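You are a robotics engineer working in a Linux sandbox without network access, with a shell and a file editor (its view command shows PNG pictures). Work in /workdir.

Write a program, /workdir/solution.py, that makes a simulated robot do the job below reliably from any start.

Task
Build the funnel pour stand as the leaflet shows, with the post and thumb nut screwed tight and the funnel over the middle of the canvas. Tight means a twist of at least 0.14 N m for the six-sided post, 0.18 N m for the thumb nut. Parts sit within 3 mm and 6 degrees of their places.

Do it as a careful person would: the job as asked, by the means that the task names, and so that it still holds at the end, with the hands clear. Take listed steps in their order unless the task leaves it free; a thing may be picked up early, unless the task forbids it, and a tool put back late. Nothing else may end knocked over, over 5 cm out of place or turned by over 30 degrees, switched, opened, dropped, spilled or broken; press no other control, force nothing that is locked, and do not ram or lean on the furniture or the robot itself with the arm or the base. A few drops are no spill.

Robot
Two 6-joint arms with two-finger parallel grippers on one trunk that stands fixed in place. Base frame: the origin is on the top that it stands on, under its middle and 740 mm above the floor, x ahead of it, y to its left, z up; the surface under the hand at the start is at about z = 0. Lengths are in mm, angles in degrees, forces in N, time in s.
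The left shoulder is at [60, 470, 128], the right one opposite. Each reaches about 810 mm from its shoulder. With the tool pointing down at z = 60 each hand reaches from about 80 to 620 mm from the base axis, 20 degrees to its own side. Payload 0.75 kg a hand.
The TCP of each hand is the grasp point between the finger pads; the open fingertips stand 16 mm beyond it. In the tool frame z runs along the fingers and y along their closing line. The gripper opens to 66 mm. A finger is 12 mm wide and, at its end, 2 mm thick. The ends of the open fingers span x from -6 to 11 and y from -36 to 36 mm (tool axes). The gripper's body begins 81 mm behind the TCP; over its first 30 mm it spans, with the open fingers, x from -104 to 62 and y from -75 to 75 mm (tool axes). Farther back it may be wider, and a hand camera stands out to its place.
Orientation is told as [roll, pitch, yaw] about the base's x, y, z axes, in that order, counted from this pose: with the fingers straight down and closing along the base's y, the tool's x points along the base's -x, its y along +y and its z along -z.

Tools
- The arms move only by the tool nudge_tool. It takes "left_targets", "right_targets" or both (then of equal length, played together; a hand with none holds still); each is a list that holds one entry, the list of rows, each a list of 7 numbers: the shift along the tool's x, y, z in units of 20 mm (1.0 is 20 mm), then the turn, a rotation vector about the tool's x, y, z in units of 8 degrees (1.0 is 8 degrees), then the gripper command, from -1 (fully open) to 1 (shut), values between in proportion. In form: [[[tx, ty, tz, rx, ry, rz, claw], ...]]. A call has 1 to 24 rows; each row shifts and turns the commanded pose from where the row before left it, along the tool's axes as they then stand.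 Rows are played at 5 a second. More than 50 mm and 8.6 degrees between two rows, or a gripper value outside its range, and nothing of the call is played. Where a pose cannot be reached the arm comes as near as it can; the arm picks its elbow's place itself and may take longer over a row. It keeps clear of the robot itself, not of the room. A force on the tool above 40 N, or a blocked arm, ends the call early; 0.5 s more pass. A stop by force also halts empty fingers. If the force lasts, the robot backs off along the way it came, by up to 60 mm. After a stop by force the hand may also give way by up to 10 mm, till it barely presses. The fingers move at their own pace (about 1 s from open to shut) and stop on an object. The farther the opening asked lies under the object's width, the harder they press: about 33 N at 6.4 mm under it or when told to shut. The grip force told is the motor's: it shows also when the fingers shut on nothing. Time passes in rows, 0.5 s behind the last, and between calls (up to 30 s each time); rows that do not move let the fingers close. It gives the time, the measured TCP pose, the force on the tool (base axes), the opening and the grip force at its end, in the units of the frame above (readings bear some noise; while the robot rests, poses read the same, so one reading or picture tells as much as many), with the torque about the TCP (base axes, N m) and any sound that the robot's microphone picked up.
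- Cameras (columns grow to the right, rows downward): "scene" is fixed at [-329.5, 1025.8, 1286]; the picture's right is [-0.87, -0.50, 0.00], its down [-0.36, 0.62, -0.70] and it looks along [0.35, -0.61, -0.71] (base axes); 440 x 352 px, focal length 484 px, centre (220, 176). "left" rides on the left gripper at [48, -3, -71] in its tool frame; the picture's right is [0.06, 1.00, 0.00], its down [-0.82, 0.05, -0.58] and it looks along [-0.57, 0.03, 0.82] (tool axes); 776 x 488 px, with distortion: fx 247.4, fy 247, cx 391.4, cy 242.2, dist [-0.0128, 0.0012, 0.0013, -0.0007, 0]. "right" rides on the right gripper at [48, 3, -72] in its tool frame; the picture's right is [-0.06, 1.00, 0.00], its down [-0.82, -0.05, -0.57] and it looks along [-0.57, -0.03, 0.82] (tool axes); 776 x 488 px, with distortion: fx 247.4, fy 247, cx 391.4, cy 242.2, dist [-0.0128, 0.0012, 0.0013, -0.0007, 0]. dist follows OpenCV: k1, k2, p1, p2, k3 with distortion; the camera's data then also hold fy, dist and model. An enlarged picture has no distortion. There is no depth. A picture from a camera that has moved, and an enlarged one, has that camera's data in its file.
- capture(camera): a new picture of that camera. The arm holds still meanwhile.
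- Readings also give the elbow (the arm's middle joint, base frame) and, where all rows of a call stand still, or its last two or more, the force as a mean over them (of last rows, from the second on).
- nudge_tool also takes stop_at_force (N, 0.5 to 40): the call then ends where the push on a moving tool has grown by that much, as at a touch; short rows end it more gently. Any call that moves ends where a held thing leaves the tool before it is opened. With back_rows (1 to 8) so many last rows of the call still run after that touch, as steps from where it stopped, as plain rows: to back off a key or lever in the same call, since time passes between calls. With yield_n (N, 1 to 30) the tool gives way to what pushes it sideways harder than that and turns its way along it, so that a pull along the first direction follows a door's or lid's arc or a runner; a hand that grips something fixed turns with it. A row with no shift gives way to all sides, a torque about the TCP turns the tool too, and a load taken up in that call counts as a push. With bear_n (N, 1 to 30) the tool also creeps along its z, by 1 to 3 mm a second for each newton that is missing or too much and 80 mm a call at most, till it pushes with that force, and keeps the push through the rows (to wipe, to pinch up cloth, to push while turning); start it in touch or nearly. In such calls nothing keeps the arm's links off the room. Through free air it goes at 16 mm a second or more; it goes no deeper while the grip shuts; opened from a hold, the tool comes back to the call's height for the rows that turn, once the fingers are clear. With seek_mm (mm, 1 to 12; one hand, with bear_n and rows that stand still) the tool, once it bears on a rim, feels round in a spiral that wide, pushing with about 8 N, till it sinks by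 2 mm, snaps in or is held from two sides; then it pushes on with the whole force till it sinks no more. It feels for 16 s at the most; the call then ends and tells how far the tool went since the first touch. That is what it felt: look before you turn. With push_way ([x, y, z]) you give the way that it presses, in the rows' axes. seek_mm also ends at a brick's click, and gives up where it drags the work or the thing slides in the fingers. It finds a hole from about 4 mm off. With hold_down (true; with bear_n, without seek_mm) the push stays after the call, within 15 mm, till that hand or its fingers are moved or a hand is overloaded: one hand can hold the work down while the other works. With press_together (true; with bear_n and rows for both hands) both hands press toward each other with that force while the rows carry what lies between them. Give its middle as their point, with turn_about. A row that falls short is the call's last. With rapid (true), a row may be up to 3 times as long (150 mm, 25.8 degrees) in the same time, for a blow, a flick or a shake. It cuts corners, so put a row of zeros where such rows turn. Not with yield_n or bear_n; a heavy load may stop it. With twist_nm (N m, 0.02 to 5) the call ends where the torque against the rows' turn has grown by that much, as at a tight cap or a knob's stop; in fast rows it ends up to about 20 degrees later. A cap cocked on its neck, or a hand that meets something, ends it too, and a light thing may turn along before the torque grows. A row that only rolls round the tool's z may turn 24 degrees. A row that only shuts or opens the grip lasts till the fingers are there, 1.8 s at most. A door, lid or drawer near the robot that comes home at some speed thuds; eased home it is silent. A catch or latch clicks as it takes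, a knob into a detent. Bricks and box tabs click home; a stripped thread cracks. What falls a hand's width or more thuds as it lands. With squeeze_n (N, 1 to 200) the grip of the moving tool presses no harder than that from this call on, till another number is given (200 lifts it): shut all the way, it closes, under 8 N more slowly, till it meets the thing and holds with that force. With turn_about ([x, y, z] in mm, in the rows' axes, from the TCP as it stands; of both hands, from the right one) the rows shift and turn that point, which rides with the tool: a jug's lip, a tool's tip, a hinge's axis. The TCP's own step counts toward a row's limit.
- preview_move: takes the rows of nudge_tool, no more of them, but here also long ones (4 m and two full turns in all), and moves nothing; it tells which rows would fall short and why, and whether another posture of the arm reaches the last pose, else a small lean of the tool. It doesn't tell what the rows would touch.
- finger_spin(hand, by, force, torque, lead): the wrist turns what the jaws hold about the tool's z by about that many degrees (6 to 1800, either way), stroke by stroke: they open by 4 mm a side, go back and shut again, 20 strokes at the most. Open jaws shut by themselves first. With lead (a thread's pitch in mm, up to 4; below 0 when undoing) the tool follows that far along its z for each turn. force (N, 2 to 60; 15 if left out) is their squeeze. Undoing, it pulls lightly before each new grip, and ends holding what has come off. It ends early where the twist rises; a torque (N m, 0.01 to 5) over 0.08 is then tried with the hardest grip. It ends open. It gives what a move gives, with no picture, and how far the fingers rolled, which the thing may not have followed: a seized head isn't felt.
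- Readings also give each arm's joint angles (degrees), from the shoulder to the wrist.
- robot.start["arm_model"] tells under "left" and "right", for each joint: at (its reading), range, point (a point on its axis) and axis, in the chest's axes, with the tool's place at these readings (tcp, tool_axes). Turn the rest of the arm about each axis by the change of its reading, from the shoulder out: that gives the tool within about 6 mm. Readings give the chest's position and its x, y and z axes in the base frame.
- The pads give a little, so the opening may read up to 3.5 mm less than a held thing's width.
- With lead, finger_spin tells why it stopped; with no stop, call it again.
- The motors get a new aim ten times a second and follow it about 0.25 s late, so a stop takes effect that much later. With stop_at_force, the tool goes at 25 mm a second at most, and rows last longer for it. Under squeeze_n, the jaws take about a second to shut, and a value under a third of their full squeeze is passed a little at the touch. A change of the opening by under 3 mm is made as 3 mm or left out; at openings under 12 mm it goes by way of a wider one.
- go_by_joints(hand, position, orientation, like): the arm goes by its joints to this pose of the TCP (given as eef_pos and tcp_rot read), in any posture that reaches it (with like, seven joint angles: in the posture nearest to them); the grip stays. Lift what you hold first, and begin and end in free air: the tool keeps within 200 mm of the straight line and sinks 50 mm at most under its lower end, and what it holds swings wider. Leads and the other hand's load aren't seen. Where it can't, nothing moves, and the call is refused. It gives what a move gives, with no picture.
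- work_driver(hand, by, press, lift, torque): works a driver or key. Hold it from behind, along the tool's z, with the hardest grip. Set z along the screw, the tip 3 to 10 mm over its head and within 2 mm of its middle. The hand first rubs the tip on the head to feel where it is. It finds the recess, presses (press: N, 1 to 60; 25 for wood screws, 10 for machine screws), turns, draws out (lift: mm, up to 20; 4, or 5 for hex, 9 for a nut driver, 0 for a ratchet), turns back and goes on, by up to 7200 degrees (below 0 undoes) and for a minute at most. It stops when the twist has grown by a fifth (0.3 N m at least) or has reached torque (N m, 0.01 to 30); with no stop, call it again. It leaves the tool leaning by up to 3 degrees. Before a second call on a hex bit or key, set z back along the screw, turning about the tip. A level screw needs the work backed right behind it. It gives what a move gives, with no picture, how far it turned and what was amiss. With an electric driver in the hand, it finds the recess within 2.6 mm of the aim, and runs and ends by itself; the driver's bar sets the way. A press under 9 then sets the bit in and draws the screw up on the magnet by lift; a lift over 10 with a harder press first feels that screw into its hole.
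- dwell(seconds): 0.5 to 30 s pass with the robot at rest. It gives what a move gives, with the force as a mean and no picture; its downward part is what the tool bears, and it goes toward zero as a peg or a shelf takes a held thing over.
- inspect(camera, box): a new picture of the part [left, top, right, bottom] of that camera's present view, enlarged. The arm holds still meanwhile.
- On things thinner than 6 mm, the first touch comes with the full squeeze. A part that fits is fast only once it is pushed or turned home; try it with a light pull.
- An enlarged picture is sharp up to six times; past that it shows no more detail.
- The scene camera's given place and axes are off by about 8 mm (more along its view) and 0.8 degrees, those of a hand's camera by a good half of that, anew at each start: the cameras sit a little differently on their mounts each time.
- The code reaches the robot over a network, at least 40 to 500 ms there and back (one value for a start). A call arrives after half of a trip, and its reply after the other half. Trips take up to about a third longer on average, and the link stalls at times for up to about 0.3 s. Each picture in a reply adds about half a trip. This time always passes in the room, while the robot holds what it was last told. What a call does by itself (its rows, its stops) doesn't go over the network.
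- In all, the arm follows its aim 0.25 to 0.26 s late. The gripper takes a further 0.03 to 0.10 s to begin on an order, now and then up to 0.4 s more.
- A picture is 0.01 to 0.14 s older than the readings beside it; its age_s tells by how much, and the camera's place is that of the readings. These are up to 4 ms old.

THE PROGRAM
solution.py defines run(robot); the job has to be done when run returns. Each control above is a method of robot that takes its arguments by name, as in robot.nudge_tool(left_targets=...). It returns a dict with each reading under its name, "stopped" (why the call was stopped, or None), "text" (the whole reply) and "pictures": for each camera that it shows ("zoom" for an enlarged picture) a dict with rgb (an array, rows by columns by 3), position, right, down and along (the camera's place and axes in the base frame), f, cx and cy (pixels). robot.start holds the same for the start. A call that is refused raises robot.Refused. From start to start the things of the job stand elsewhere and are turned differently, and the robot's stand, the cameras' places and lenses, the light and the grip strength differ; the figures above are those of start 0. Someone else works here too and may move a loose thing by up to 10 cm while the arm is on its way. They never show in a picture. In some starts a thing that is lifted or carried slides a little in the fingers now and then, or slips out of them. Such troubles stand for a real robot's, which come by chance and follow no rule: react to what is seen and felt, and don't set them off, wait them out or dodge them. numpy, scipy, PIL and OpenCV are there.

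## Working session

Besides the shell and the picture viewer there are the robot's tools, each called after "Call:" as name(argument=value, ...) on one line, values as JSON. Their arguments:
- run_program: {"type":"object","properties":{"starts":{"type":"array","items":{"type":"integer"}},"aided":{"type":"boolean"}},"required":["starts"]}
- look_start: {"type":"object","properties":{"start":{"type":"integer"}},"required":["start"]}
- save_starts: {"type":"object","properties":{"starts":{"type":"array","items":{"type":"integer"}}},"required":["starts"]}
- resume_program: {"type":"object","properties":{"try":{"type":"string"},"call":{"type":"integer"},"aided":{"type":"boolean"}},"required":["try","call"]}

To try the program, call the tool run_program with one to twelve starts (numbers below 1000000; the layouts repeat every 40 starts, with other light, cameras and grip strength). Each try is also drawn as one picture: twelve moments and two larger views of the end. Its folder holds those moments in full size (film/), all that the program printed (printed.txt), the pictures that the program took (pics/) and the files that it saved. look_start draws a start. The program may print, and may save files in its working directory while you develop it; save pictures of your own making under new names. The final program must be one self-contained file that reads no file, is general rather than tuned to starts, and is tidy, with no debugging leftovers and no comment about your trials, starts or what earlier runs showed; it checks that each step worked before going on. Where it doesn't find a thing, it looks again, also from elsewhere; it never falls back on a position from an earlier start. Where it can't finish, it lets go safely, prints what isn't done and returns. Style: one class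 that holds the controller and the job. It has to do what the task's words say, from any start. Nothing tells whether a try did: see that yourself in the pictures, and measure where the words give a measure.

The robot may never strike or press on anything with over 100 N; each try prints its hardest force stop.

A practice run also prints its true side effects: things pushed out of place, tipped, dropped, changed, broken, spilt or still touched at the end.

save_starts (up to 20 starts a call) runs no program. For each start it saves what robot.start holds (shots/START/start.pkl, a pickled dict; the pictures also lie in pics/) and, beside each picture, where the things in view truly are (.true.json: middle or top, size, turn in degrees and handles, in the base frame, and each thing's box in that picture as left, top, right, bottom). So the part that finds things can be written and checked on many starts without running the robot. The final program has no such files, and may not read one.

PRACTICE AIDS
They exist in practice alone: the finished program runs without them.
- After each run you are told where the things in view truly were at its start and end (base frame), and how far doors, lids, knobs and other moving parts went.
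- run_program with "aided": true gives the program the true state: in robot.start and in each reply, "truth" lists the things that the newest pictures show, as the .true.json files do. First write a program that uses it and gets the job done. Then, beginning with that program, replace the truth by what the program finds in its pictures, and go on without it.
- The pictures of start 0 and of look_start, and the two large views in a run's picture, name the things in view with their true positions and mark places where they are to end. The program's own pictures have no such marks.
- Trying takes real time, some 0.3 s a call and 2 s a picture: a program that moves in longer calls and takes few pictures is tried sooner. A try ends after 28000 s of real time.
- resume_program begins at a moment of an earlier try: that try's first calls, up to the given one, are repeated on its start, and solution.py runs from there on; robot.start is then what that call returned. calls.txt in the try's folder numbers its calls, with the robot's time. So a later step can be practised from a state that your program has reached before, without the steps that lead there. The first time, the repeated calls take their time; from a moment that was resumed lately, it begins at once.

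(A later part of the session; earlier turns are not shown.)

View /workdir/pics/a.png

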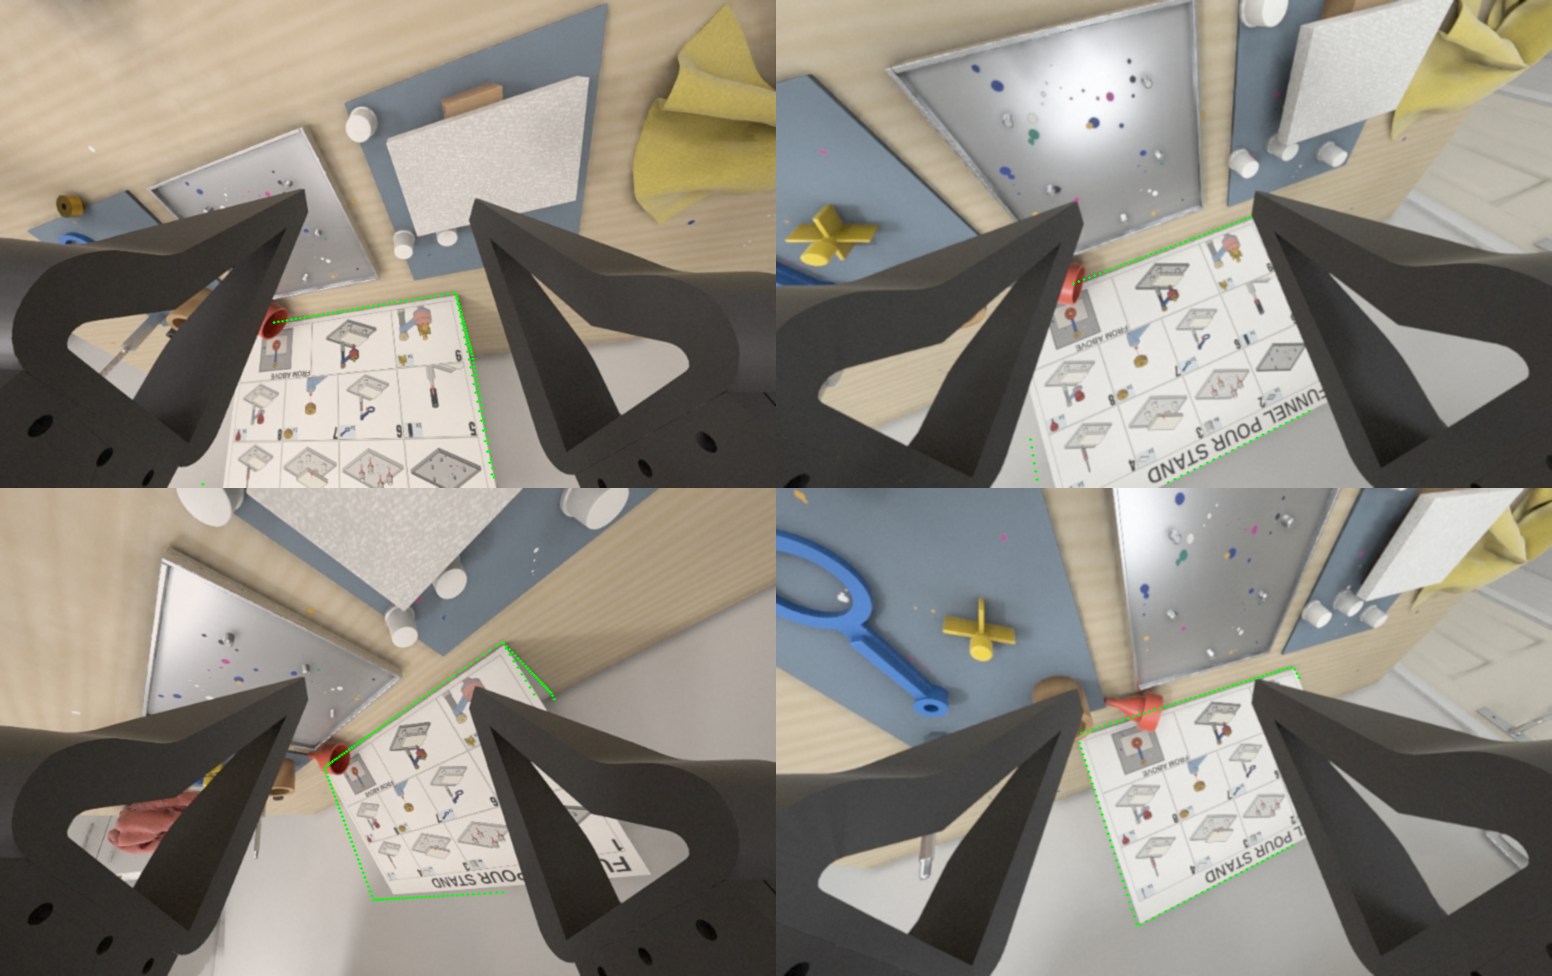

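```bash
cd /workdir; ls; wc -l src/*.py dev/*.py; cat src/a_geometry.py
```

```text
dev
pics
runs
shots
solution.py
src
start0
  193 src/a_geometry.py
  109 src/b_shapes.py
   32 src/c_parts.py
  140 src/d_vision.py
   88 src/m_control.py
   35 dev/M.py
   23 dev/S.py
    9 dev/build.py
   30 dev/kin.py
   48 dev/lib0.py
    2 dev/mk.py
   11 dev/mont.py
   14 dev/p1.py
   27 dev/p10.py
   24 dev/p2.py
   15 dev/p3.py
   31 dev/p4.py
   14 dev/p5.py
   11 dev/p6.py
   30 dev/p7.py
   16 dev/p8.py
   18 dev/p9.py
   56 dev/pc.py
    8 dev/pics.py
   12 dev/t1.py
    7 dev/t10.py
   30 dev/t11.py
   17 dev/t12.py
   14 dev/t13.py
   17 dev/t14.py
    5 dev/t15.py
   13 dev/t16.py
   16 dev/t17.py
   11 dev/t18.py
    6 dev/t19.py
   75 dev/t2.py
   14 dev/t3.py
  114 dev/t4.py
   26 dev/t5.py
   15 dev/t6.py
   16 dev/t7.py
    8 dev/t8.py
   13 dev/t9.py
   32 dev/tail.py
   10 dev/truth.py
   87 dev/vis.py
 1542 total
"""Builds the funnel pour stand with two arms, guided by the hand cameras.

Lengths are in mm, angles in degrees, forces in N. A pose is a 4 x 4 matrix.
"""
from types import SimpleNamespace as Record

import cv2
import numpy as np
from scipy.spatial import ConvexHull, cKDTree
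from scipy.spatial.transform import Rotation

X, Y, Z = np.eye(3)
RAD = np.pi / 180


# ---------------------------------------------------------------- rigid motions

def length(v):
    return np.linalg.norm(v, axis=-1)


def unit(v):
    v = np.asarray(v, float)
    return v / np.maximum(length(v), 1e-12)[..., None]


def dot(a, b):
    return np.einsum("...i,...i->...", a, b)


def angle(a, b):
    return np.arccos(np.clip(dot(unit(a), unit(b)), -1, 1)) / RAD


def wrap(degrees, period=360):
    return (degrees + period / 2) % period - period / 2


def heading(v):
    return np.arctan2(v[..., 1], v[..., 0]) / RAD


def frame(axes=np.eye(3), origin=(0, 0, 0)):
    axes, origin = np.asarray(axes, float), np.asarray(origin, float)
    pose = np.zeros(np.broadcast_shapes(axes.shape[:-2], origin.shape[:-1]) + (4, 4))
    pose[..., :3, :3], pose[..., :3, 3], pose[..., 3, 3] = axes, origin, 1
    return pose


def shift(by):
    return frame(origin=by)


def turn(axis, degrees):
    """The rotation about an axis through the origin; one for each angle given."""
    cross = np.cross(np.eye(3), unit(axis))
    a = np.asarray(degrees, float)[..., None, None] * RAD
    return frame(np.eye(3) + np.sin(a) * cross + (1 - np.cos(a)) * cross @ cross)


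def turn_about(point, axis, degrees):
    return shift(point) @ turn(axis, degrees) @ shift(-np.asarray(point))


def swing(a, b):
    """The least rotation that takes direction a to direction b."""
    return turn(np.cross(a, b), angle(a, b))


def motion(twist):
    """The pose given by a shift and a rotation vector."""
    return shift(twist[:3]) @ turn(twist[3:], length(twist[3:]))


def twist_of(pose):
    return np.r_[pose[:3, 3], Rotation.from_matrix(pose[:3, :3]).as_rotvec(degrees=True)]


def inverse(pose):
    axes = np.swapaxes(pose[..., :3, :3], -1, -2)
    return frame(axes, -(axes @ pose[..., :3, 3:])[..., 0])


def apply(pose, points):
    return np.asarray(points, float) @ pose[:3, :3].T + pose[:3, 3]


def between(a, b, share):
    """The pose that lies the given share of the way from a to b."""
    return a @ motion(twist_of(inverse(a) @ b) * share)


def twists(pose):
    """Columns: what unit shifts along, and turns about, the pose's axes are in the base frame."""
    axes, origin = pose[:3, :3], pose[:3, 3]
    return np.block([[axes, np.cross(origin, axes.T).T * RAD], [np.zeros((3, 3)), axes * RAD]])


def steps(low, high, size):
    return np.arange(low, high + size / 2, size)


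def grid(*axes):
    return np.stack(np.meshgrid(*axes, indexing="ij"), -1)


# ---------------------------------------------------------------- arms

DOWN = turn(Y, 180)
JOINTS = [0, 1, 3, 4, 5, 6]


def read_pose(reply, hand):
    axes = Rotation.from_euler("xyz", reply[hand + "_tcp_rot"], degrees=True).as_matrix()
    return frame(axes, reply[hand + "_eef_pos"]) @ DOWN


def camera_pose(picture):
    axes = np.array([picture["right"], picture["down"], picture["along"]]).T
    return frame(Rotation.from_matrix(axes).as_matrix(), picture["position"])


def make_arm(start, hand):
    """An arm's measures, its errors (none known yet) and its state."""
    model = start["arm_model"][hand]
    _, shoulder, elbow, _, wrist, _ = np.array(model["point"])[JOINTS]
    tcp, upper = np.array(model["tcp"]), elbow - shoulder
    sense = np.array([1, 1, 1, 1, 1, 1] if model["axis"][0][2] > 0 else [-1, 1, 1, -1, 1, -1])
    mount = inverse(read_pose(start, hand)) @ camera_pose(start["pictures"][hand])
    return Record(
        hand=hand, side=np.sign(shoulder[1]), sense=sense, shoulder=shoulder + start["chest position"],
        links=length(np.array([upper, wrist - elbow, tcp - wrist])),
        crank=np.arctan2(length(upper[:2]), upper[2]) / RAD - model["at"][1],
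        limits=np.sort(np.array(model["range"])[JOINTS] * sense[:, None]),
        told_mount=mount, mount=mount, base=np.eye(4), offsets=np.zeros(6), tint=np.zeros(2),
        q=np.zeros(6), play=np.zeros(6), gap=66.0, claw=-1.0, held=None, grip=np.eye(4))


def link_poses(arm, q):
    """The frames of the six joints and of the tool, for the angles q."""
    q = np.moveaxis(np.asarray(q, float), -1, 0)
    waist = shift(arm.shoulder) @ turn(Z, q[0])
    upper = waist @ turn(Y, q[1] + arm.crank)
    fore = upper @ shift(arm.links[0] * Z) @ turn(Y, q[2] - arm.crank)
    roll = fore @ shift(arm.links[1] * Z) @ turn(Z, q[3])
    wrist = roll @ turn(Y, q[4])
    flange = wrist @ turn(Z, q[5])
    return waist, upper, fore, roll, wrist, flange, flange @ shift(arm.links[2] * Z)


def told_tool(arm, q):
    return link_poses(arm, q)[-1]


def told_joints(arm, pose):
    """The joint angles at which the tool reads the given pose or poses."""
    upper, fore, hand = arm.links
    wrist = pose[..., :3, 3] - hand * pose[..., :3, 2] - arm.shoulder
    span = length(wrist)
    bend = np.arccos(np.clip((span ** 2 - upper ** 2 - fore ** 2) / (2 * upper * fore), -1, 1))
    lean = (np.arctan2(length(wrist[..., :2]), wrist[..., 2])
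            - np.arctan2(fore * np.sin(bend), upper + fore * np.cos(bend)))
    rest = turn(Y, -(lean + bend) / RAD) @ turn(Z, -heading(wrist)) @ pose
    return np.stack([heading(wrist), lean / RAD - arm.crank, bend / RAD + arm.crank, heading(rest[..., :3, 2]),
                     angle(rest[..., :3, 2], Z), heading(rest[..., 2, :3] * [-1, 1, 1])], -1)


def true_tool(arm, q):
    return arm.base @ told_tool(arm, q + arm.offsets)


def joints_for(arm, pose):
    """The joint readings at which the tool truly stands at the given pose or poses."""
    return told_joints(arm, inverse(arm.base) @ pose) - arm.offsets


def joint_slack(arm, q):
    """How far each joint's aim leads it for the arm's weight, and at most for its friction."""
    load = length(link_poses(arm, q)[3][..., :2, 3] - arm.shoulder[:2])[..., None] / 480
    return (load * [0, -1.1, 0, 0, 0, 0] + [0, 0, -0.45, 0, 0, 0],
            load * [0, 0.75, 0, 0, 0, 0] + [0.12, 0, 0.26, 0.1, 0.18, 0.15])


def leeway(arm, q):
    """Degrees left before a joint's limit, the stretched elbow or the straight wrist."""
    bend = np.minimum(q[..., 2], q[..., 2] + arm.offsets[2]) - arm.crank
    ends = np.minimum(q - arm.limits[:, 0], arm.limits[:, 1] - q).min(-1)
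    return np.minimum(ends, np.minimum(bend - 15, q[..., 4] - 10))


def tool_pose(point, yaw=0, lean=0, toward=0):
    """The tool turned by yaw from its home, then leant so that its tips point toward a heading."""
    return shift(point) @ turn(turn(Z, toward)[:3, 1], -lean) @ turn(Z, yaw) @ DOWN
```

```bash
cd /workdir; cat src/b_shapes.py src/c_parts.py src/d_vision.py
```

```text
# ---------------------------------------------------------------- shapes

def solid(corners, faces):
    """A closed triangle mesh with its creases, ready for outlines and lines of sight."""
    corners, faces = np.asarray(corners, float), np.asarray(faces)
    a, b, c = corners[faces.T]
    normals = np.cross(b - a, c - a)
    real = length(normals) > 1e-9
    faces, normals = faces[real], unit(normals[real])
    sharing = {}
    for number, face in enumerate(faces):
        for k in range(3):
            sharing.setdefault(tuple(sorted((face[k], face[k - 1]))), []).append(number)
    ends, sides = (np.array(x) for x in zip(*sharing.items()))
    fold = angle(*normals[sides.T])
    middle = (corners.min(0) + corners.max(0)) / 2
    return Record(corners=corners, faces=faces, normals=normals, a=a[real], ab=(b - a)[real], ac=(c - a)[real],
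                  ends=corners[ends[fold > 0.3]], sides=sides[fold > 0.3], sharp=fold[fold > 0.3] > 35,
                  middle=middle, radius=length(corners - middle).max())


def lathe(profile, sides=36, phase=0):
    """The solid swept about z by a profile of (radius, height), listed from the bottom outward and up."""
    around = turn(Z, phase + np.arange(sides) * 360 / sides)[:, :3, 0]
    corners, rings = [], []
    for radius, height in profile:
        rings.append(len(corners) + np.arange(sides) * (radius > 0))
        corners += list(radius * around + height * Z) if radius else [height * Z]
    faces = []
    for low, high in zip(rings, rings[1:] + rings[:int(profile[0][0] > 0)]):
        faces += list(zip(low, np.roll(low, -1), np.roll(high, -1))) + list(zip(low, np.roll(high, -1), high))
    return solid(corners, faces)


def rod(radius, low, high, sides=36, phase=0):
    return lathe([(0, low), (radius, low), (radius, high), (0, high)], sides, phase)


def tube(inner, outer, low, high):
    return lathe([(inner, low), (outer, low), (outer, high), (inner, high)])


def hull(points):
    points = np.asarray(points, float)
    skin = ConvexHull(points)
    a, b, c = points[skin.simplices.T]
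    outward = dot(np.cross(b - a, c - a), skin.equations[:, :3]) > 0
    return solid(points, np.where(outward[:, None], skin.simplices, skin.simplices[:, ::-1]))


def block(x, y, z):
    return hull(grid(x, y, z).reshape(-1, 3))


def moved(shape, pose):
    return solid(apply(pose, shape.corners), shape.faces)


def joined(*shapes):
    firsts = np.cumsum([0] + [len(s.corners) for s in shapes])
    return solid(np.vstack([s.corners for s in shapes]), np.vstack([s.faces + n for s, n in zip(shapes, firsts)]))


def hides(shape, eye, points):
    """Which points lie behind the shape, seen from the eye; all in the shape's frame."""
    rays, hidden = points - eye, np.zeros(len(points), bool)
    near = length(np.cross(unit(rays), shape.middle - eye)) < shape.radius
    if near.any():
        front = dot(shape.normals, eye - shape.a) > 0
        origin, ab, ac, rays = eye - shape.a[front], shape.ab[front], shape.ac[front], rays[near]
        plane = np.cross(ac, ab)
        with np.errstate(all="ignore"):
            scale = 1 / (rays @ plane.T)
            u, v = rays @ np.cross(ac, origin).T * scale, rays @ np.cross(origin, ab).T * scale
            share = -dot(origin, plane) * scale
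            hidden[near] = ((np.minimum(u, v) > -1e-6) & (u + v < 1 + 1e-6) & (share > 0)
                            & ((1 - share) * length(rays)[:, None] > 0.3)).any(1)
    return hidden


def visible_edges(shape, eye, spacing):
    """Points on the edges in sight, the way across each edge, and whether it is on the silhouette."""
    front = (dot(shape.normals, eye - shape.a) > 0)[shape.sides]
    limb = front[:, 0] != front[:, 1]
    used = np.flatnonzero(limb | front[:, 0] & shape.sharp)
    first, last = shape.ends[used, 0], shape.ends[used, 1]
    run = np.r_[0, np.cumsum(length(last - first))]
    at = np.arange(spacing / 2, run[-1], spacing)
    edge = np.searchsorted(run, at) - 1
    along = unit(last - first)[edge]
    points = first[edge] + along * (at - run[edge])[:, None]
    across = unit(np.cross(along, points - eye))
    across *= np.where(dot(across, shape.normals[shape.sides[used[edge]]].sum(1)) < 0, -1, 1)[:, None]
    limb = limb[used[edge]]
    seen = ~hides(shape, eye, points + 0.05 * across * limb[:, None])
    points, across, limb = points[seen], across[seen], limb[seen]
    return points, across, limb & ~hides(shape, eye, eye + 9 * (points + 0.7 * across - eye))


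def skin_points(shape, spacing=4):
    """Points that cover the shape's surface about that far apart."""
    points = []
    for a, ab, ac in zip(shape.a, shape.ab, shape.ac):
        u, v = grid(*(np.linspace(0, 1, 2 + int(length(side) / spacing * 1.5)) for side in (ab, ac))).reshape(-1, 2).T
        points.append((a + u[:, None] * ab + v[:, None] * ac)[u + v < 1.001])
    points = np.vstack(points)
    return points[np.unique(np.round(points / spacing), axis=0, return_index=True)[1]]


# ---------------------------------------------------------------- the things of the job

FINGER = hull([(x, y, z) for z, xs, ys in ((16.5, (-3, 8), (0, 2.5)), (-44, (-27, 29), (3, 26)), (-81, (-22, 27), (5, 26)))
               for x in xs for y in ys])
FINGERS = [(side, hull(FINGER.corners * [1, side, 1])) for side in (1, -1)]
BOARD = block((-125, 125), (-110, 110), (0, 6))
FLOOR = 8
PINS = np.array([(-60, 11, FLOOR), (60, 11, FLOOR), (-60, -61, FLOOR), (60, -61, FLOOR)], float)
STUD = np.array([0, 80, FLOOR], float)
MIDDLE = PINS.mean(0)
PIN_SHAPE = lathe([(0, 0), (4, 0), (4, 10.3), (2.3, 12), (0, 12)], 20)
STUD_SHAPE = lathe([(0, 0), (3.7, 0), (3.7, 13.2), (3, 14), (0, 14)], 20)
TRAY = lathe([(0, 0), (155.6, 0), (155.6, 15), (151.3, 15), (151.3, FLOOR), (0, FLOOR)], 4, 45)
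SHAPES = {
    "riser": lathe([(0, 14), (4.3, 14), (4.3, 0), (14, 0), (14, 4.5), (12.35, 4.5), (11.55, 30), (0, 30)]),
    "canvas": block((-75, 75), (-50, 50), (0, 16)),
    "post": joined(rod(12, 0, 68, 6), lathe([(0, 68), (5, 68), (5, 137), (3.7, 137), (3.7, 151), (0, 151)], 20)),
    "sleeve": tube(5.3, 10, 0, 50),
    "ring arm": joined(tube(5.3, 12, 0, 20), moved(tube(20, 28, 0, 8), shift(105 * X)),
                       block((10, 79), (-7, 7), (0, 8)), block((10, 71), (-4, 4), (8, 17))),
    "nut": joined(lathe([(4.2, 5), (15, 5), (15, 15), (4.2, 15)], 12), tube(4.2, 8.5, 0, 5)),
    "funnel": lathe([(4, 0), (6, 0), (6, 18), (19.2, 40.5), (19.2, 50), (28, 50), (28, 74), (25, 74), (25, 53),
                     (17, 53), (17, 41), (4, 18)]),
    "divider": joined(block((-23.4, 23.4), (-1.5, 1.5), (0, 21)), block((-1.5, 1.5), (-23.4, 23.4), (0, 21)),
                      lathe([(0, 21), (4, 21), (4, 29), (7, 29), (7, 43), (0, 43)], 24)),
}
HOLDER = tube(20.3, 29, 0, 56)
COLOURS = {
    "board": lambda red, blue, light: ramp(blue - red, -0.3, 0.2),
}


# ---------------------------------------------------------------- pictures

def make_view(picture, arm, reading):
    """A hand camera's picture, with the joint angles and the opening it was taken at."""
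    told = camera_pose(picture) @ inverse(arm.told_mount)
    told[:3, 3] = reading[arm.hand + "_eef_pos"]
    rgb = cv2.GaussianBlur(picture["rgb"].astype(np.float32), (0, 0), 0.7)
    view = Record(arm=arm, q=told_joints(arm, told), gap=reading[arm.hand + "_finger_gap"], rgb=rgb, maps={},
                  size=np.array(rgb.shape[1::-1]), focus=np.array([picture["f"], picture.get("fy", picture["f"])]),
                  centre=np.array([picture["cx"], picture["cy"]]), dist=picture.get("dist", np.zeros(5)))
    place_view(view)
    return view


def place_view(view):
    view.tool = true_tool(view.arm, view.q)
    view.pose = view.tool @ view.arm.mount
    view.eye = view.pose[:3, 3]


def lens(view, points):
    x, y = np.moveaxis(np.clip(points[..., :2] / np.maximum(points[..., 2:], 1e-3), -3, 3), -1, 0)
    k1, k2, p1, p2, k3 = view.dist
    r2 = x * x + y * y
    gain = 1 + r2 * (k1 + r2 * (k2 + r2 * k3))
    return np.stack([x * gain + 2 * p1 * x * y + p2 * (r2 + 2 * x * x),
                     y * gain + 2 * p2 * x * y + p1 * (r2 + 2 * y * y)], -1) * view.focus + view.centre


def project(view, points):
    return lens(view, apply(inverse(view.pose), points))


def pixel_slopes(view, points):
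    """How each point's pixel moves as the point moves: N x 2 x 3."""
    return np.stack([project(view, points + 0.01 * axis) - project(view, points) for axis in (X, Y, Z)], -1) / 0.01


def on_level(view, pixels, height):
    """Where the pixels' lines of sight meet a level plane."""
    rays = np.c_[(pixels - view.centre) / view.focus, np.ones(len(pixels))]
    for _ in range(4):
        rays[:, :2] += (pixels - lens(view, rays)) / view.focus
    rays = rays @ view.pose[:3, :3].T
    return view.eye + rays * ((height - view.eye[2]) / np.minimum(rays[:, 2], -1e-3))[:, None]


def sample(image, pixels):
    pixels = pixels.astype(np.float32)
    return cv2.remap(image, pixels[..., 0], pixels[..., 1], cv2.INTER_LINEAR, borderMode=cv2.BORDER_REPLICATE)


def finger_things(tool, gap):
    return [Record(shape=shape, pose=tool @ shift(side * gap / 2 * Y)) for side, shape in FINGERS]


def in_sight(view, points, blockers=()):
    """Which points are in the picture and hidden neither by the fingers nor by the blockers."""
    pixels = project(view, points)
    seen = (pixels > 3).all(-1) & (pixels < view.size - 4).all(-1)
    for thing in [*finger_things(view.tool, view.gap), *blockers]:
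        into = inverse(thing.pose)
        seen[seen] = ~hides(thing.shape, apply(into, view.eye), apply(into, points[seen]))
    return seen


def log_colour(view):
    """Red and blue against green, and brightness, all as logarithms."""
    if "log" not in view.maps:
        red, green, blue = np.moveaxis(np.log(view.rgb + 8), -1, 0)
        view.maps["log"] = red - green, blue - green, np.log(view.rgb.max(-1) + 8)
    red, blue, light = view.maps["log"]
    return red - np.float32(view.arm.tint[0]), blue - np.float32(view.arm.tint[1]), light


def ramp(value, low, high):
    return np.clip((value - low) / (high - low), 0, 1)


def colour_map(view, colour):
    """How well each pixel fits a colour, from 0 to 1."""
    if colour not in view.maps:
        view.maps[colour] = COLOURS[colour](*log_colour(view)).astype(np.float32)
    return view.maps[colour]


def outline(view, thing, blockers=(), spacing=3):
    """The thing's edges in a view: their pixels, their outward normals, and how these move with the thing."""
    shape, eye = thing.shape, apply(inverse(thing.pose), view.eye)
    points, across, limb = visible_edges(shape, eye, spacing * length(eye - shape.middle) / view.focus[0])
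    points, across = apply(thing.pose, points), across @ thing.pose[:3, :3].T
    seen = in_sight(view, points, [b for b in blockers if b is not thing])
    points, across, limb = points[seen], across[seen], limb[seen]
    slopes = pixel_slopes(view, points)
    normals = unit(dot(slopes, np.cross(across, points - view.eye)[:, None]))[:, ::-1] * [1, -1]
    normals *= np.sign(dot(normals, dot(slopes, across[:, None])))[:, None]
    pull = np.einsum("ni,nij->nj", normals, slopes)
    return Record(pixels=project(view, points), normals=normals, limb=limb, points=points,
                  wrench=np.c_[pull, np.cross(points, pull)])


def edge_offsets(view, line, reach, colour=None):
    """How far outward of each outline point the picture's edge lies, and how clear that edge is.

    With a colour, the edge is where that colour ends; without, it is the nearest strong change.
    """
    if not len(line.pixels):
        return np.zeros(0), np.zeros(0)
    pitch = max(0.5, reach / 10)
    offsets = steps(-reach - 2 * pitch, reach + 2 * pitch, pitch)
    across = line.pixels[:, None] + offsets[:, None] * line.normals[:, None]
    along = line.normals[:, None, ::-1] * [1, -1]
    image = colour_map(view, colour) if colour else view.rgb
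    profile = sum(sample(image, across + k * along) for k in (-1, 0, 1)) / 3
    drop = profile[:, :-2] - profile[:, 2:]
    if colour:
        strength = np.maximum(drop, 0) * line.limb[:, None] / 0.25
    else:
        strength = length(drop) / (8 + 0.05 * profile[:, 1:-1].mean(-1))
    before, here, after = strength[:, :-2], strength[:, 1:-1], strength[:, 2:]
    peaks = np.sqrt(here) * (here >= before) * (here > after) * np.exp(-0.6 * (offsets[2:-2] / reach) ** 2)
    best = np.arange(len(peaks)), peaks.argmax(1)
    bow = np.minimum(before[best] - 2 * here[best] + after[best], -1e-9)
    found = offsets[2:-2][best[1]] + np.clip(0.5 * (before[best] - after[best]) / bow, -1, 1) * pitch
    return found, np.clip(here[best], 0, 1) ** 2 * (peaks[best] > 0)


def robust_step(rows, values, weights, scale, drift, spread):
    """One least-squares step that discounts outliers, and its covariance.

    The unknowns have drifted so far from what was expected of them, within that spread.
    """
    step = np.zeros(rows.shape[1])
    for slack in (4, 2, 1, 1):
        trust = weights / scale ** 2 / (1 + ((values - rows @ step) / (2 * slack * scale)) ** 2) ** 2
        covariance = np.linalg.inv(rows.T @ (rows * trust[:, None]) + np.diag(spread ** -2.0))
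        step = covariance @ (rows.T @ (trust * values) - drift / spread ** 2)
    return step, covariance
```

```bash
cd /workdir; cat src/m_control.py dev/build.py dev/mk.py dev/tail.py dev/S.py dev/pc.py
```

```text
# ---------------------------------------------------------------- the controller and the job

class FunnelStand:
    def __init__(self, robot):
        self.robot = robot
        self.left, self.right = self.arms = [make_arm(robot.start, hand) for hand in ("left", "right")]
        self.things = []
        self.note(robot.start)

    # ------------------------------------------------------------ moving

    def note(self, reply):
        self.reading = reply
        for arm in self.arms:
            arm.q = told_joints(arm, read_pose(reply, arm.hand))
            arm.gap = reply[arm.hand + "_finger_gap"]
            arm.tool = true_tool(arm, arm.q)
            if arm.held:
                arm.held.pose = arm.tool @ arm.grip
        return reply

    def send(self, arm, moves, **options):
        rows = [[*(move[:3] / 20).tolist(), *(move[3:] / 8).tolist(), float(arm.claw)] for move in moves]
        return self.note(self.robot.nudge_tool(**{arm.hand + "_targets": [rows]}, **options))

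    def follow(self, arm, path, touching=False, **options):
        """Leads the joints through a list of angles, ahead of them by the play that their friction causes."""
        path = np.vstack([arm.q, path])
        sag, most = joint_slack(arm, path)
        plays = [arm.play]
        for step, limit in zip(np.diff(path, axis=0), most[1:]):
            play, way = np.clip(plays[-1], -limit, limit), np.sign(step)
            plays.append(play + (way * limit - play) * ramp(abs(step), 0, 0.08))
        poses = told_tool(arm, path + plays + sag)
        moves = [twist_of(move) for move in inverse(poses[:-1]) @ poses[1:]]
        for first in range(0, len(moves), 24):
            reply = self.send(arm, moves[first:first + 24], **options)
            if reply["stopped"]:
                arm.play = -joint_slack(arm, arm.q)[0]
                return False
        arm.play = path[-1] + plays[-1] - arm.q
        if not touching:
            sliding = way * (arm.q - path[max(0, len(path) - 4)]) > 0.1
            arm.play = np.where(sliding, way * limit, np.clip(arm.play, -limit, limit))
        return True

    def glide(self, arm, goal, stride=12, **options):
        """Moves the tool in a straight line, by about that many mm a row."""
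        move = twist_of(inverse(arm.tool) @ goal)
        count = 2 + int(max(length(move[:3]) / stride, length(move[3:]) / min(stride, 6)))
        poses = np.array([between(arm.tool, goal, (k + 1) / count) for k in range(count)])
        return self.follow(arm, joints_for(arm, poses), **options)

    def settle(self, arm, goal, within=0.6, tries=4):
        for _ in range(tries):
            miss = twist_of(inverse(arm.tool) @ goal)
            if length(miss * [1, 1, 0.5, 0.8, 0.8, 0.5]) < within:
                break
            self.glide(arm, goal)

    def swing_to(self, arm, q):
        """Moves the joints together to the given angles."""
        poses = told_tool(arm, np.linspace(arm.q, q, 21))
        moves = np.array([twist_of(move) for move in inverse(poses[:-1]) @ poses[1:]])
        count = 2 + int(20 * max(length(moves[:, :3]).max() / 30, length(moves[:, 3:]).max() / 6.5))
        return self.follow(arm, np.linspace(arm.q, q, count + 1)[1:])

    def set_gap(self, arm, gap, squeeze=200):
        arm.claw = 1 - gap / 33
        return self.send(arm, np.zeros((2, 6)), squeeze_n=squeeze)

    # ------------------------------------------------------------ looking

    def look(self, arm, point=None, radius=None):
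        """A picture from the hand; enlarged around a point if one is given."""
        self.note(self.robot.dwell(seconds=0.5))
        if point is None:
            reply = self.robot.capture(camera=arm.hand)
            return make_view(reply["pictures"][arm.hand], arm, self.reading)
        wide = make_view(self.robot.start["pictures"][arm.hand], arm, self.reading)
        wide.q = arm.q
        place_view(wide)
        pixels = project(wide, point + radius * np.r_[np.eye(3), -np.eye(3)])
        box = np.clip([pixels.min(0), pixels.max(0)], 0, wide.size).round().astype(int)
        reply = self.robot.inspect(camera=arm.hand, box=box.ravel().tolist())
        return make_view(reply["pictures"]["zoom"], arm, self.reading)
import glob,sys,types
def files(): return sorted(glob.glob('/workdir/src/[a-z]_*.py'))
def source(): return ''.join(open(f).read() for f in files())
def load():
    m=types.ModuleType('sol'); sys.modules['sol']=m; text=source()
    import linecache; name='/workdir/dev/_sol.py'; linecache.cache[name]=(len(text),None,text.splitlines(True),name)
    exec(compile(text,name,'exec'),m.__dict__)
    return m
if __name__=='__main__': open('/workdir/solution.py','w').write(source())
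import sys,build
open('/workdir/solution.py','w').write(build.source()+open('/workdir/dev/tail.py').read()+''.join(open('/workdir/dev/'+f).read() for f in sys.argv[1:]))


# ================================================================ development harness
import pickle, time, sys, os, traceback
sys.path.insert(0, '/workdir/dev')
np.set_printoptions(precision=2, suppress=True, linewidth=200)
_out = open('out.txt', 'a')
def log(*a):
    print(*a, file=_out, flush=True)
class Recorder:
    def __init__(s, robot):
        s.r = robot; s.start = robot.start; s.Refused = robot.Refused; s.n = 0; s.f = open('calls.pkl', 'wb'); pickle.dump(('start', {}, robot.start), s.f)
    def __getattr__(s, name):
        fn = getattr(s.r, name)
        def call(**kw):
            s.n += 1
            try: rep = fn(**kw)
            except s.r.Refused as e:
                log('REFUSED', s.n, name, e); pickle.dump((name, kw, str(e)), s.f); raise
            pickle.dump((name, kw, dict(rep)), s.f); s.f.flush()
            if rep.get('stopped'): log('  #%d' % s.n, name, 'STOP', rep['stopped'])
            return rep
        return call
def load_cal(job, name):
    C = pickle.load(open('/workdir/dev/' + name + '.cal', 'rb'))
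    for a in job.arms: a.offsets, a.base, a.mount, a.told_mount = C[a.hand]
    job.note(job.reading)
def status(job, arm, tag='', goal=None):
    r = job.reading
    log('#%d' % job.robot.n, tag, 'tcp', arm.tool[:3, 3], 'z', arm.tool[:3, 2], '' if goal is None else 'miss %s' % (arm.tool[:3, 3] - goal[:3, 3]), 'F', np.array(r[arm.hand + '_contact_force']), 'T', np.array(r[arm.hand + '_wrist_torque']), 'gap', arm.gap, r[arm.hand + '_grasp_force'])
def said(job):
    log('   >>', ' | '.join(l for l in job.reading['text'].splitlines() if not l.startswith(('left_', 'right_', 'chest', 't:'))))
import build,pickle,sys,time,glob,os
sol=build.load(); globals().update({k:v for k,v in sol.__dict__.items() if not k.startswith('__')})
from mont import mont
np.set_printoptions(precision=2,suppress=True,linewidth=200)
def draw(v,things,scale=1,box=None,gamma=1,blockers=None,col=(0,255,0)):
    im=(255*(v.rgb/255.)**gamma).astype(np.uint8); o=np.zeros(2)
    if box is not None:
        x0,y0,x1,y1=[int(b) for b in box]; o=np.array([x0,y0]); im=cv2.warpAffine(im,np.array([[1.,0,-x0],[0,1,-y0]]),(x1-x0,y1-y0))
    im=cv2.resize(im,None,fx=scale,fy=scale,interpolation=cv2.INTER_CUBIC)
    for t in things:
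        l=outline(v,t,things if blockers is None else blockers,5/scale)
        for u in (l.pixels-o+.5)*scale-.5: cv2.circle(im,tuple(np.round(u*16).astype(int).tolist()),12,col,-1,cv2.LINE_AA,4)
    return im
def around(v,t,scale_to=380,margin=1.25,things=None,gamma=1,blockers=None):
    c=apply(t.pose,t.shape.middle); u=project(v,c); r=max(8,int(margin*t.shape.radius*v.focus[0]/length(c-v.eye)))
    im=draw(v,things or [t],scale_to/(2*r),[u[0]-r,u[1]-r,int(u[0]-r)+2*r,int(u[1]-r)+2*r],gamma,blockers)
    return im[:scale_to,:scale_to]
def calls(run):
    f=open(glob.glob('/workdir/runs/%s*'%run)[0]+'/calls.pkl','rb'); C=[]
    try:
        while 1: C.append(pickle.load(f))
    except (EOFError,pickle.UnpicklingError): pass
    return C
def fit(t, V, reaches, spread, colour=None, blockers=()):
    drift = np.zeros(6); spread = np.array(spread, float)
    for reach in reaches:
        F = shift(apply(t.pose, t.shape.middle)); A = []; b = []; w = []
        for v in V:
            l = outline(v, t, blockers); z = v.focus[0] / 247; o, c = edge_offsets(v, l, reach * z, colour)
            A.append(l.wrench @ twists(F) / z); b.append(o / z); w.append(c)
        A = np.vstack(A); b = np.concatenate(b); w = np.concatenate(w)
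        d, cov = robust_step(A, b, w * .1, reach / 4, drift, spread); drift += d; t.pose = F @ motion(d) @ inverse(F) @ t.pose
    return drift
def thing(n, p, yaw=0, R=np.eye(4)): return Record(name=n, shape=SHAPES[n], pose=shift(p) @ R @ turn(Z, yaw))
def go(J, a, T, up=230):
    if a.tool[2, 3] < up - 20:
        top = shift((up - a.tool[2, 3]) * Z) @ a.tool
        while leeway(a, joints_for(a, top)) < 0: top = shift(-5 * Z) @ top
        J.glide(a, top, stride=25)
    q = joints_for(a, T); assert leeway(a, q) > 0, q
    top = shift(max(up - T[2, 3], 0) * Z) @ T
    while leeway(a, joints_for(a, top)) < 0: top = shift(-5 * Z) @ top
    J.swing_to(a, joints_for(a, top)); J.glide(a, T, stride=25)
def pick(J, a, t, grasp, gap, squeeze=200, hover=45):
    J.set_gap(a, gap)
    G = grasp(t); go(J, a, G @ shift(-hover * Z))
    v = J.look(a, apply(t.pose, t.shape.middle), t.shape.radius * 1.3); log('fit', fit(t, [v], [5, 4, 3, 2, 1, 1], [5, 5, .1, .01, .01, 5]))
    G = grasp(t); J.settle(a, G @ shift(-25 * Z), 1); J.glide(a, G); status(J, a, 'at grasp', G)
    J.set_gap(a, 0, squeeze); status(J, a, 'shut', G)
    a.held = t; a.grip = inverse(a.tool) @ t.pose
def inhand(J, a, spread=[2, 2, 2, 3, 3, 3]):
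    t = a.held; v = J.look(a, apply(t.pose, t.shape.middle), t.shape.radius * 1.3); log('inhand', fit(t, [v], [5, 4, 3, 2, 1, 1], spread), 'axis', t.pose[:3, 2]); a.grip = inverse(a.tool) @ t.pose
def save(J, name, **kw):
    pickle.dump(dict(arms=[{k: v for k, v in vars(a).items()} for a in J.arms], things=J.things, kw=kw), open('%s.pkl' % name, 'wb')); log('SAVED', name, 'call', J.robot.n)
def restore(J, path):
    D = pickle.load(open('/workdir/runs/' + path + '.pkl', 'rb'))
    for a, d in zip(J.arms, D['arms']): vars(a).update(d)
    J.things = D['things']; return D['kw']
PAN = joined(TRAY, *[moved(PIN_SHAPE, shift(p)) for p in PINS], moved(STUD_SHAPE, shift(STUD)))
def upright(a, P, yaw, lean=0, toward=0, spin=None):
    T = tool_pose([0, 0, 0], yaw, lean, toward); T = swing((T @ a.grip)[:3, 2], Z) @ T
    if spin is not None: T = turn(Z, wrap(spin - heading((T @ a.grip)[:3, 0]))) @ T
    return shift(P - (T @ a.grip)[:3, 3]) @ T
def resumed(robot, origin, state):
    rec = Recorder(robot); rec.start = pickle.load(open('/workdir/runs/%s/calls.pkl' % origin, 'rb'))[2]
    J = FunnelStand(rec); kw = restore(J, state); J.note(robot.start); return J, kw
def stroke(J, a, deg, step=20, **kw):
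    n = int(np.ceil(abs(deg) / step)); q0 = a.q[5]
    rep = J.send(a, [np.r_[0, 0, 0, 0, 0, deg / n]] * n, **kw); return a.q[5] - q0
def lower(J, a, G, mouth, depth=5):
    for off in [(0, 0), (0, 0), (1.2, 0), (-1.2, 0), (0, 1.2), (0, -1.2)]:
        at = lambda h: shift([*off, h]) @ G
        J.settle(a, at(mouth + 11), 1.0)
        for h in (7, 3.5): J.glide(a, at(mouth + h), stride=3); status(J, a, 'over %s' % (mouth + h), G)
        J.glide(a, at(mouth - depth), stride=3, touching=True); status(J, a, 'down %s' % (mouth - depth), G)
        if a.tool[2, 3] - G[2, 3] < mouth - depth / 2: return True
        J.glide(a, shift(12 * Z) @ a.tool, stride=4)
def drop(J, a, gap, up=45):
    J.glide(a, a.tool); J.set_gap(a, gap); status(J, a, 'open'); a.held = None; J.glide(a, a.tool @ shift(-up * Z), stride=8)
```

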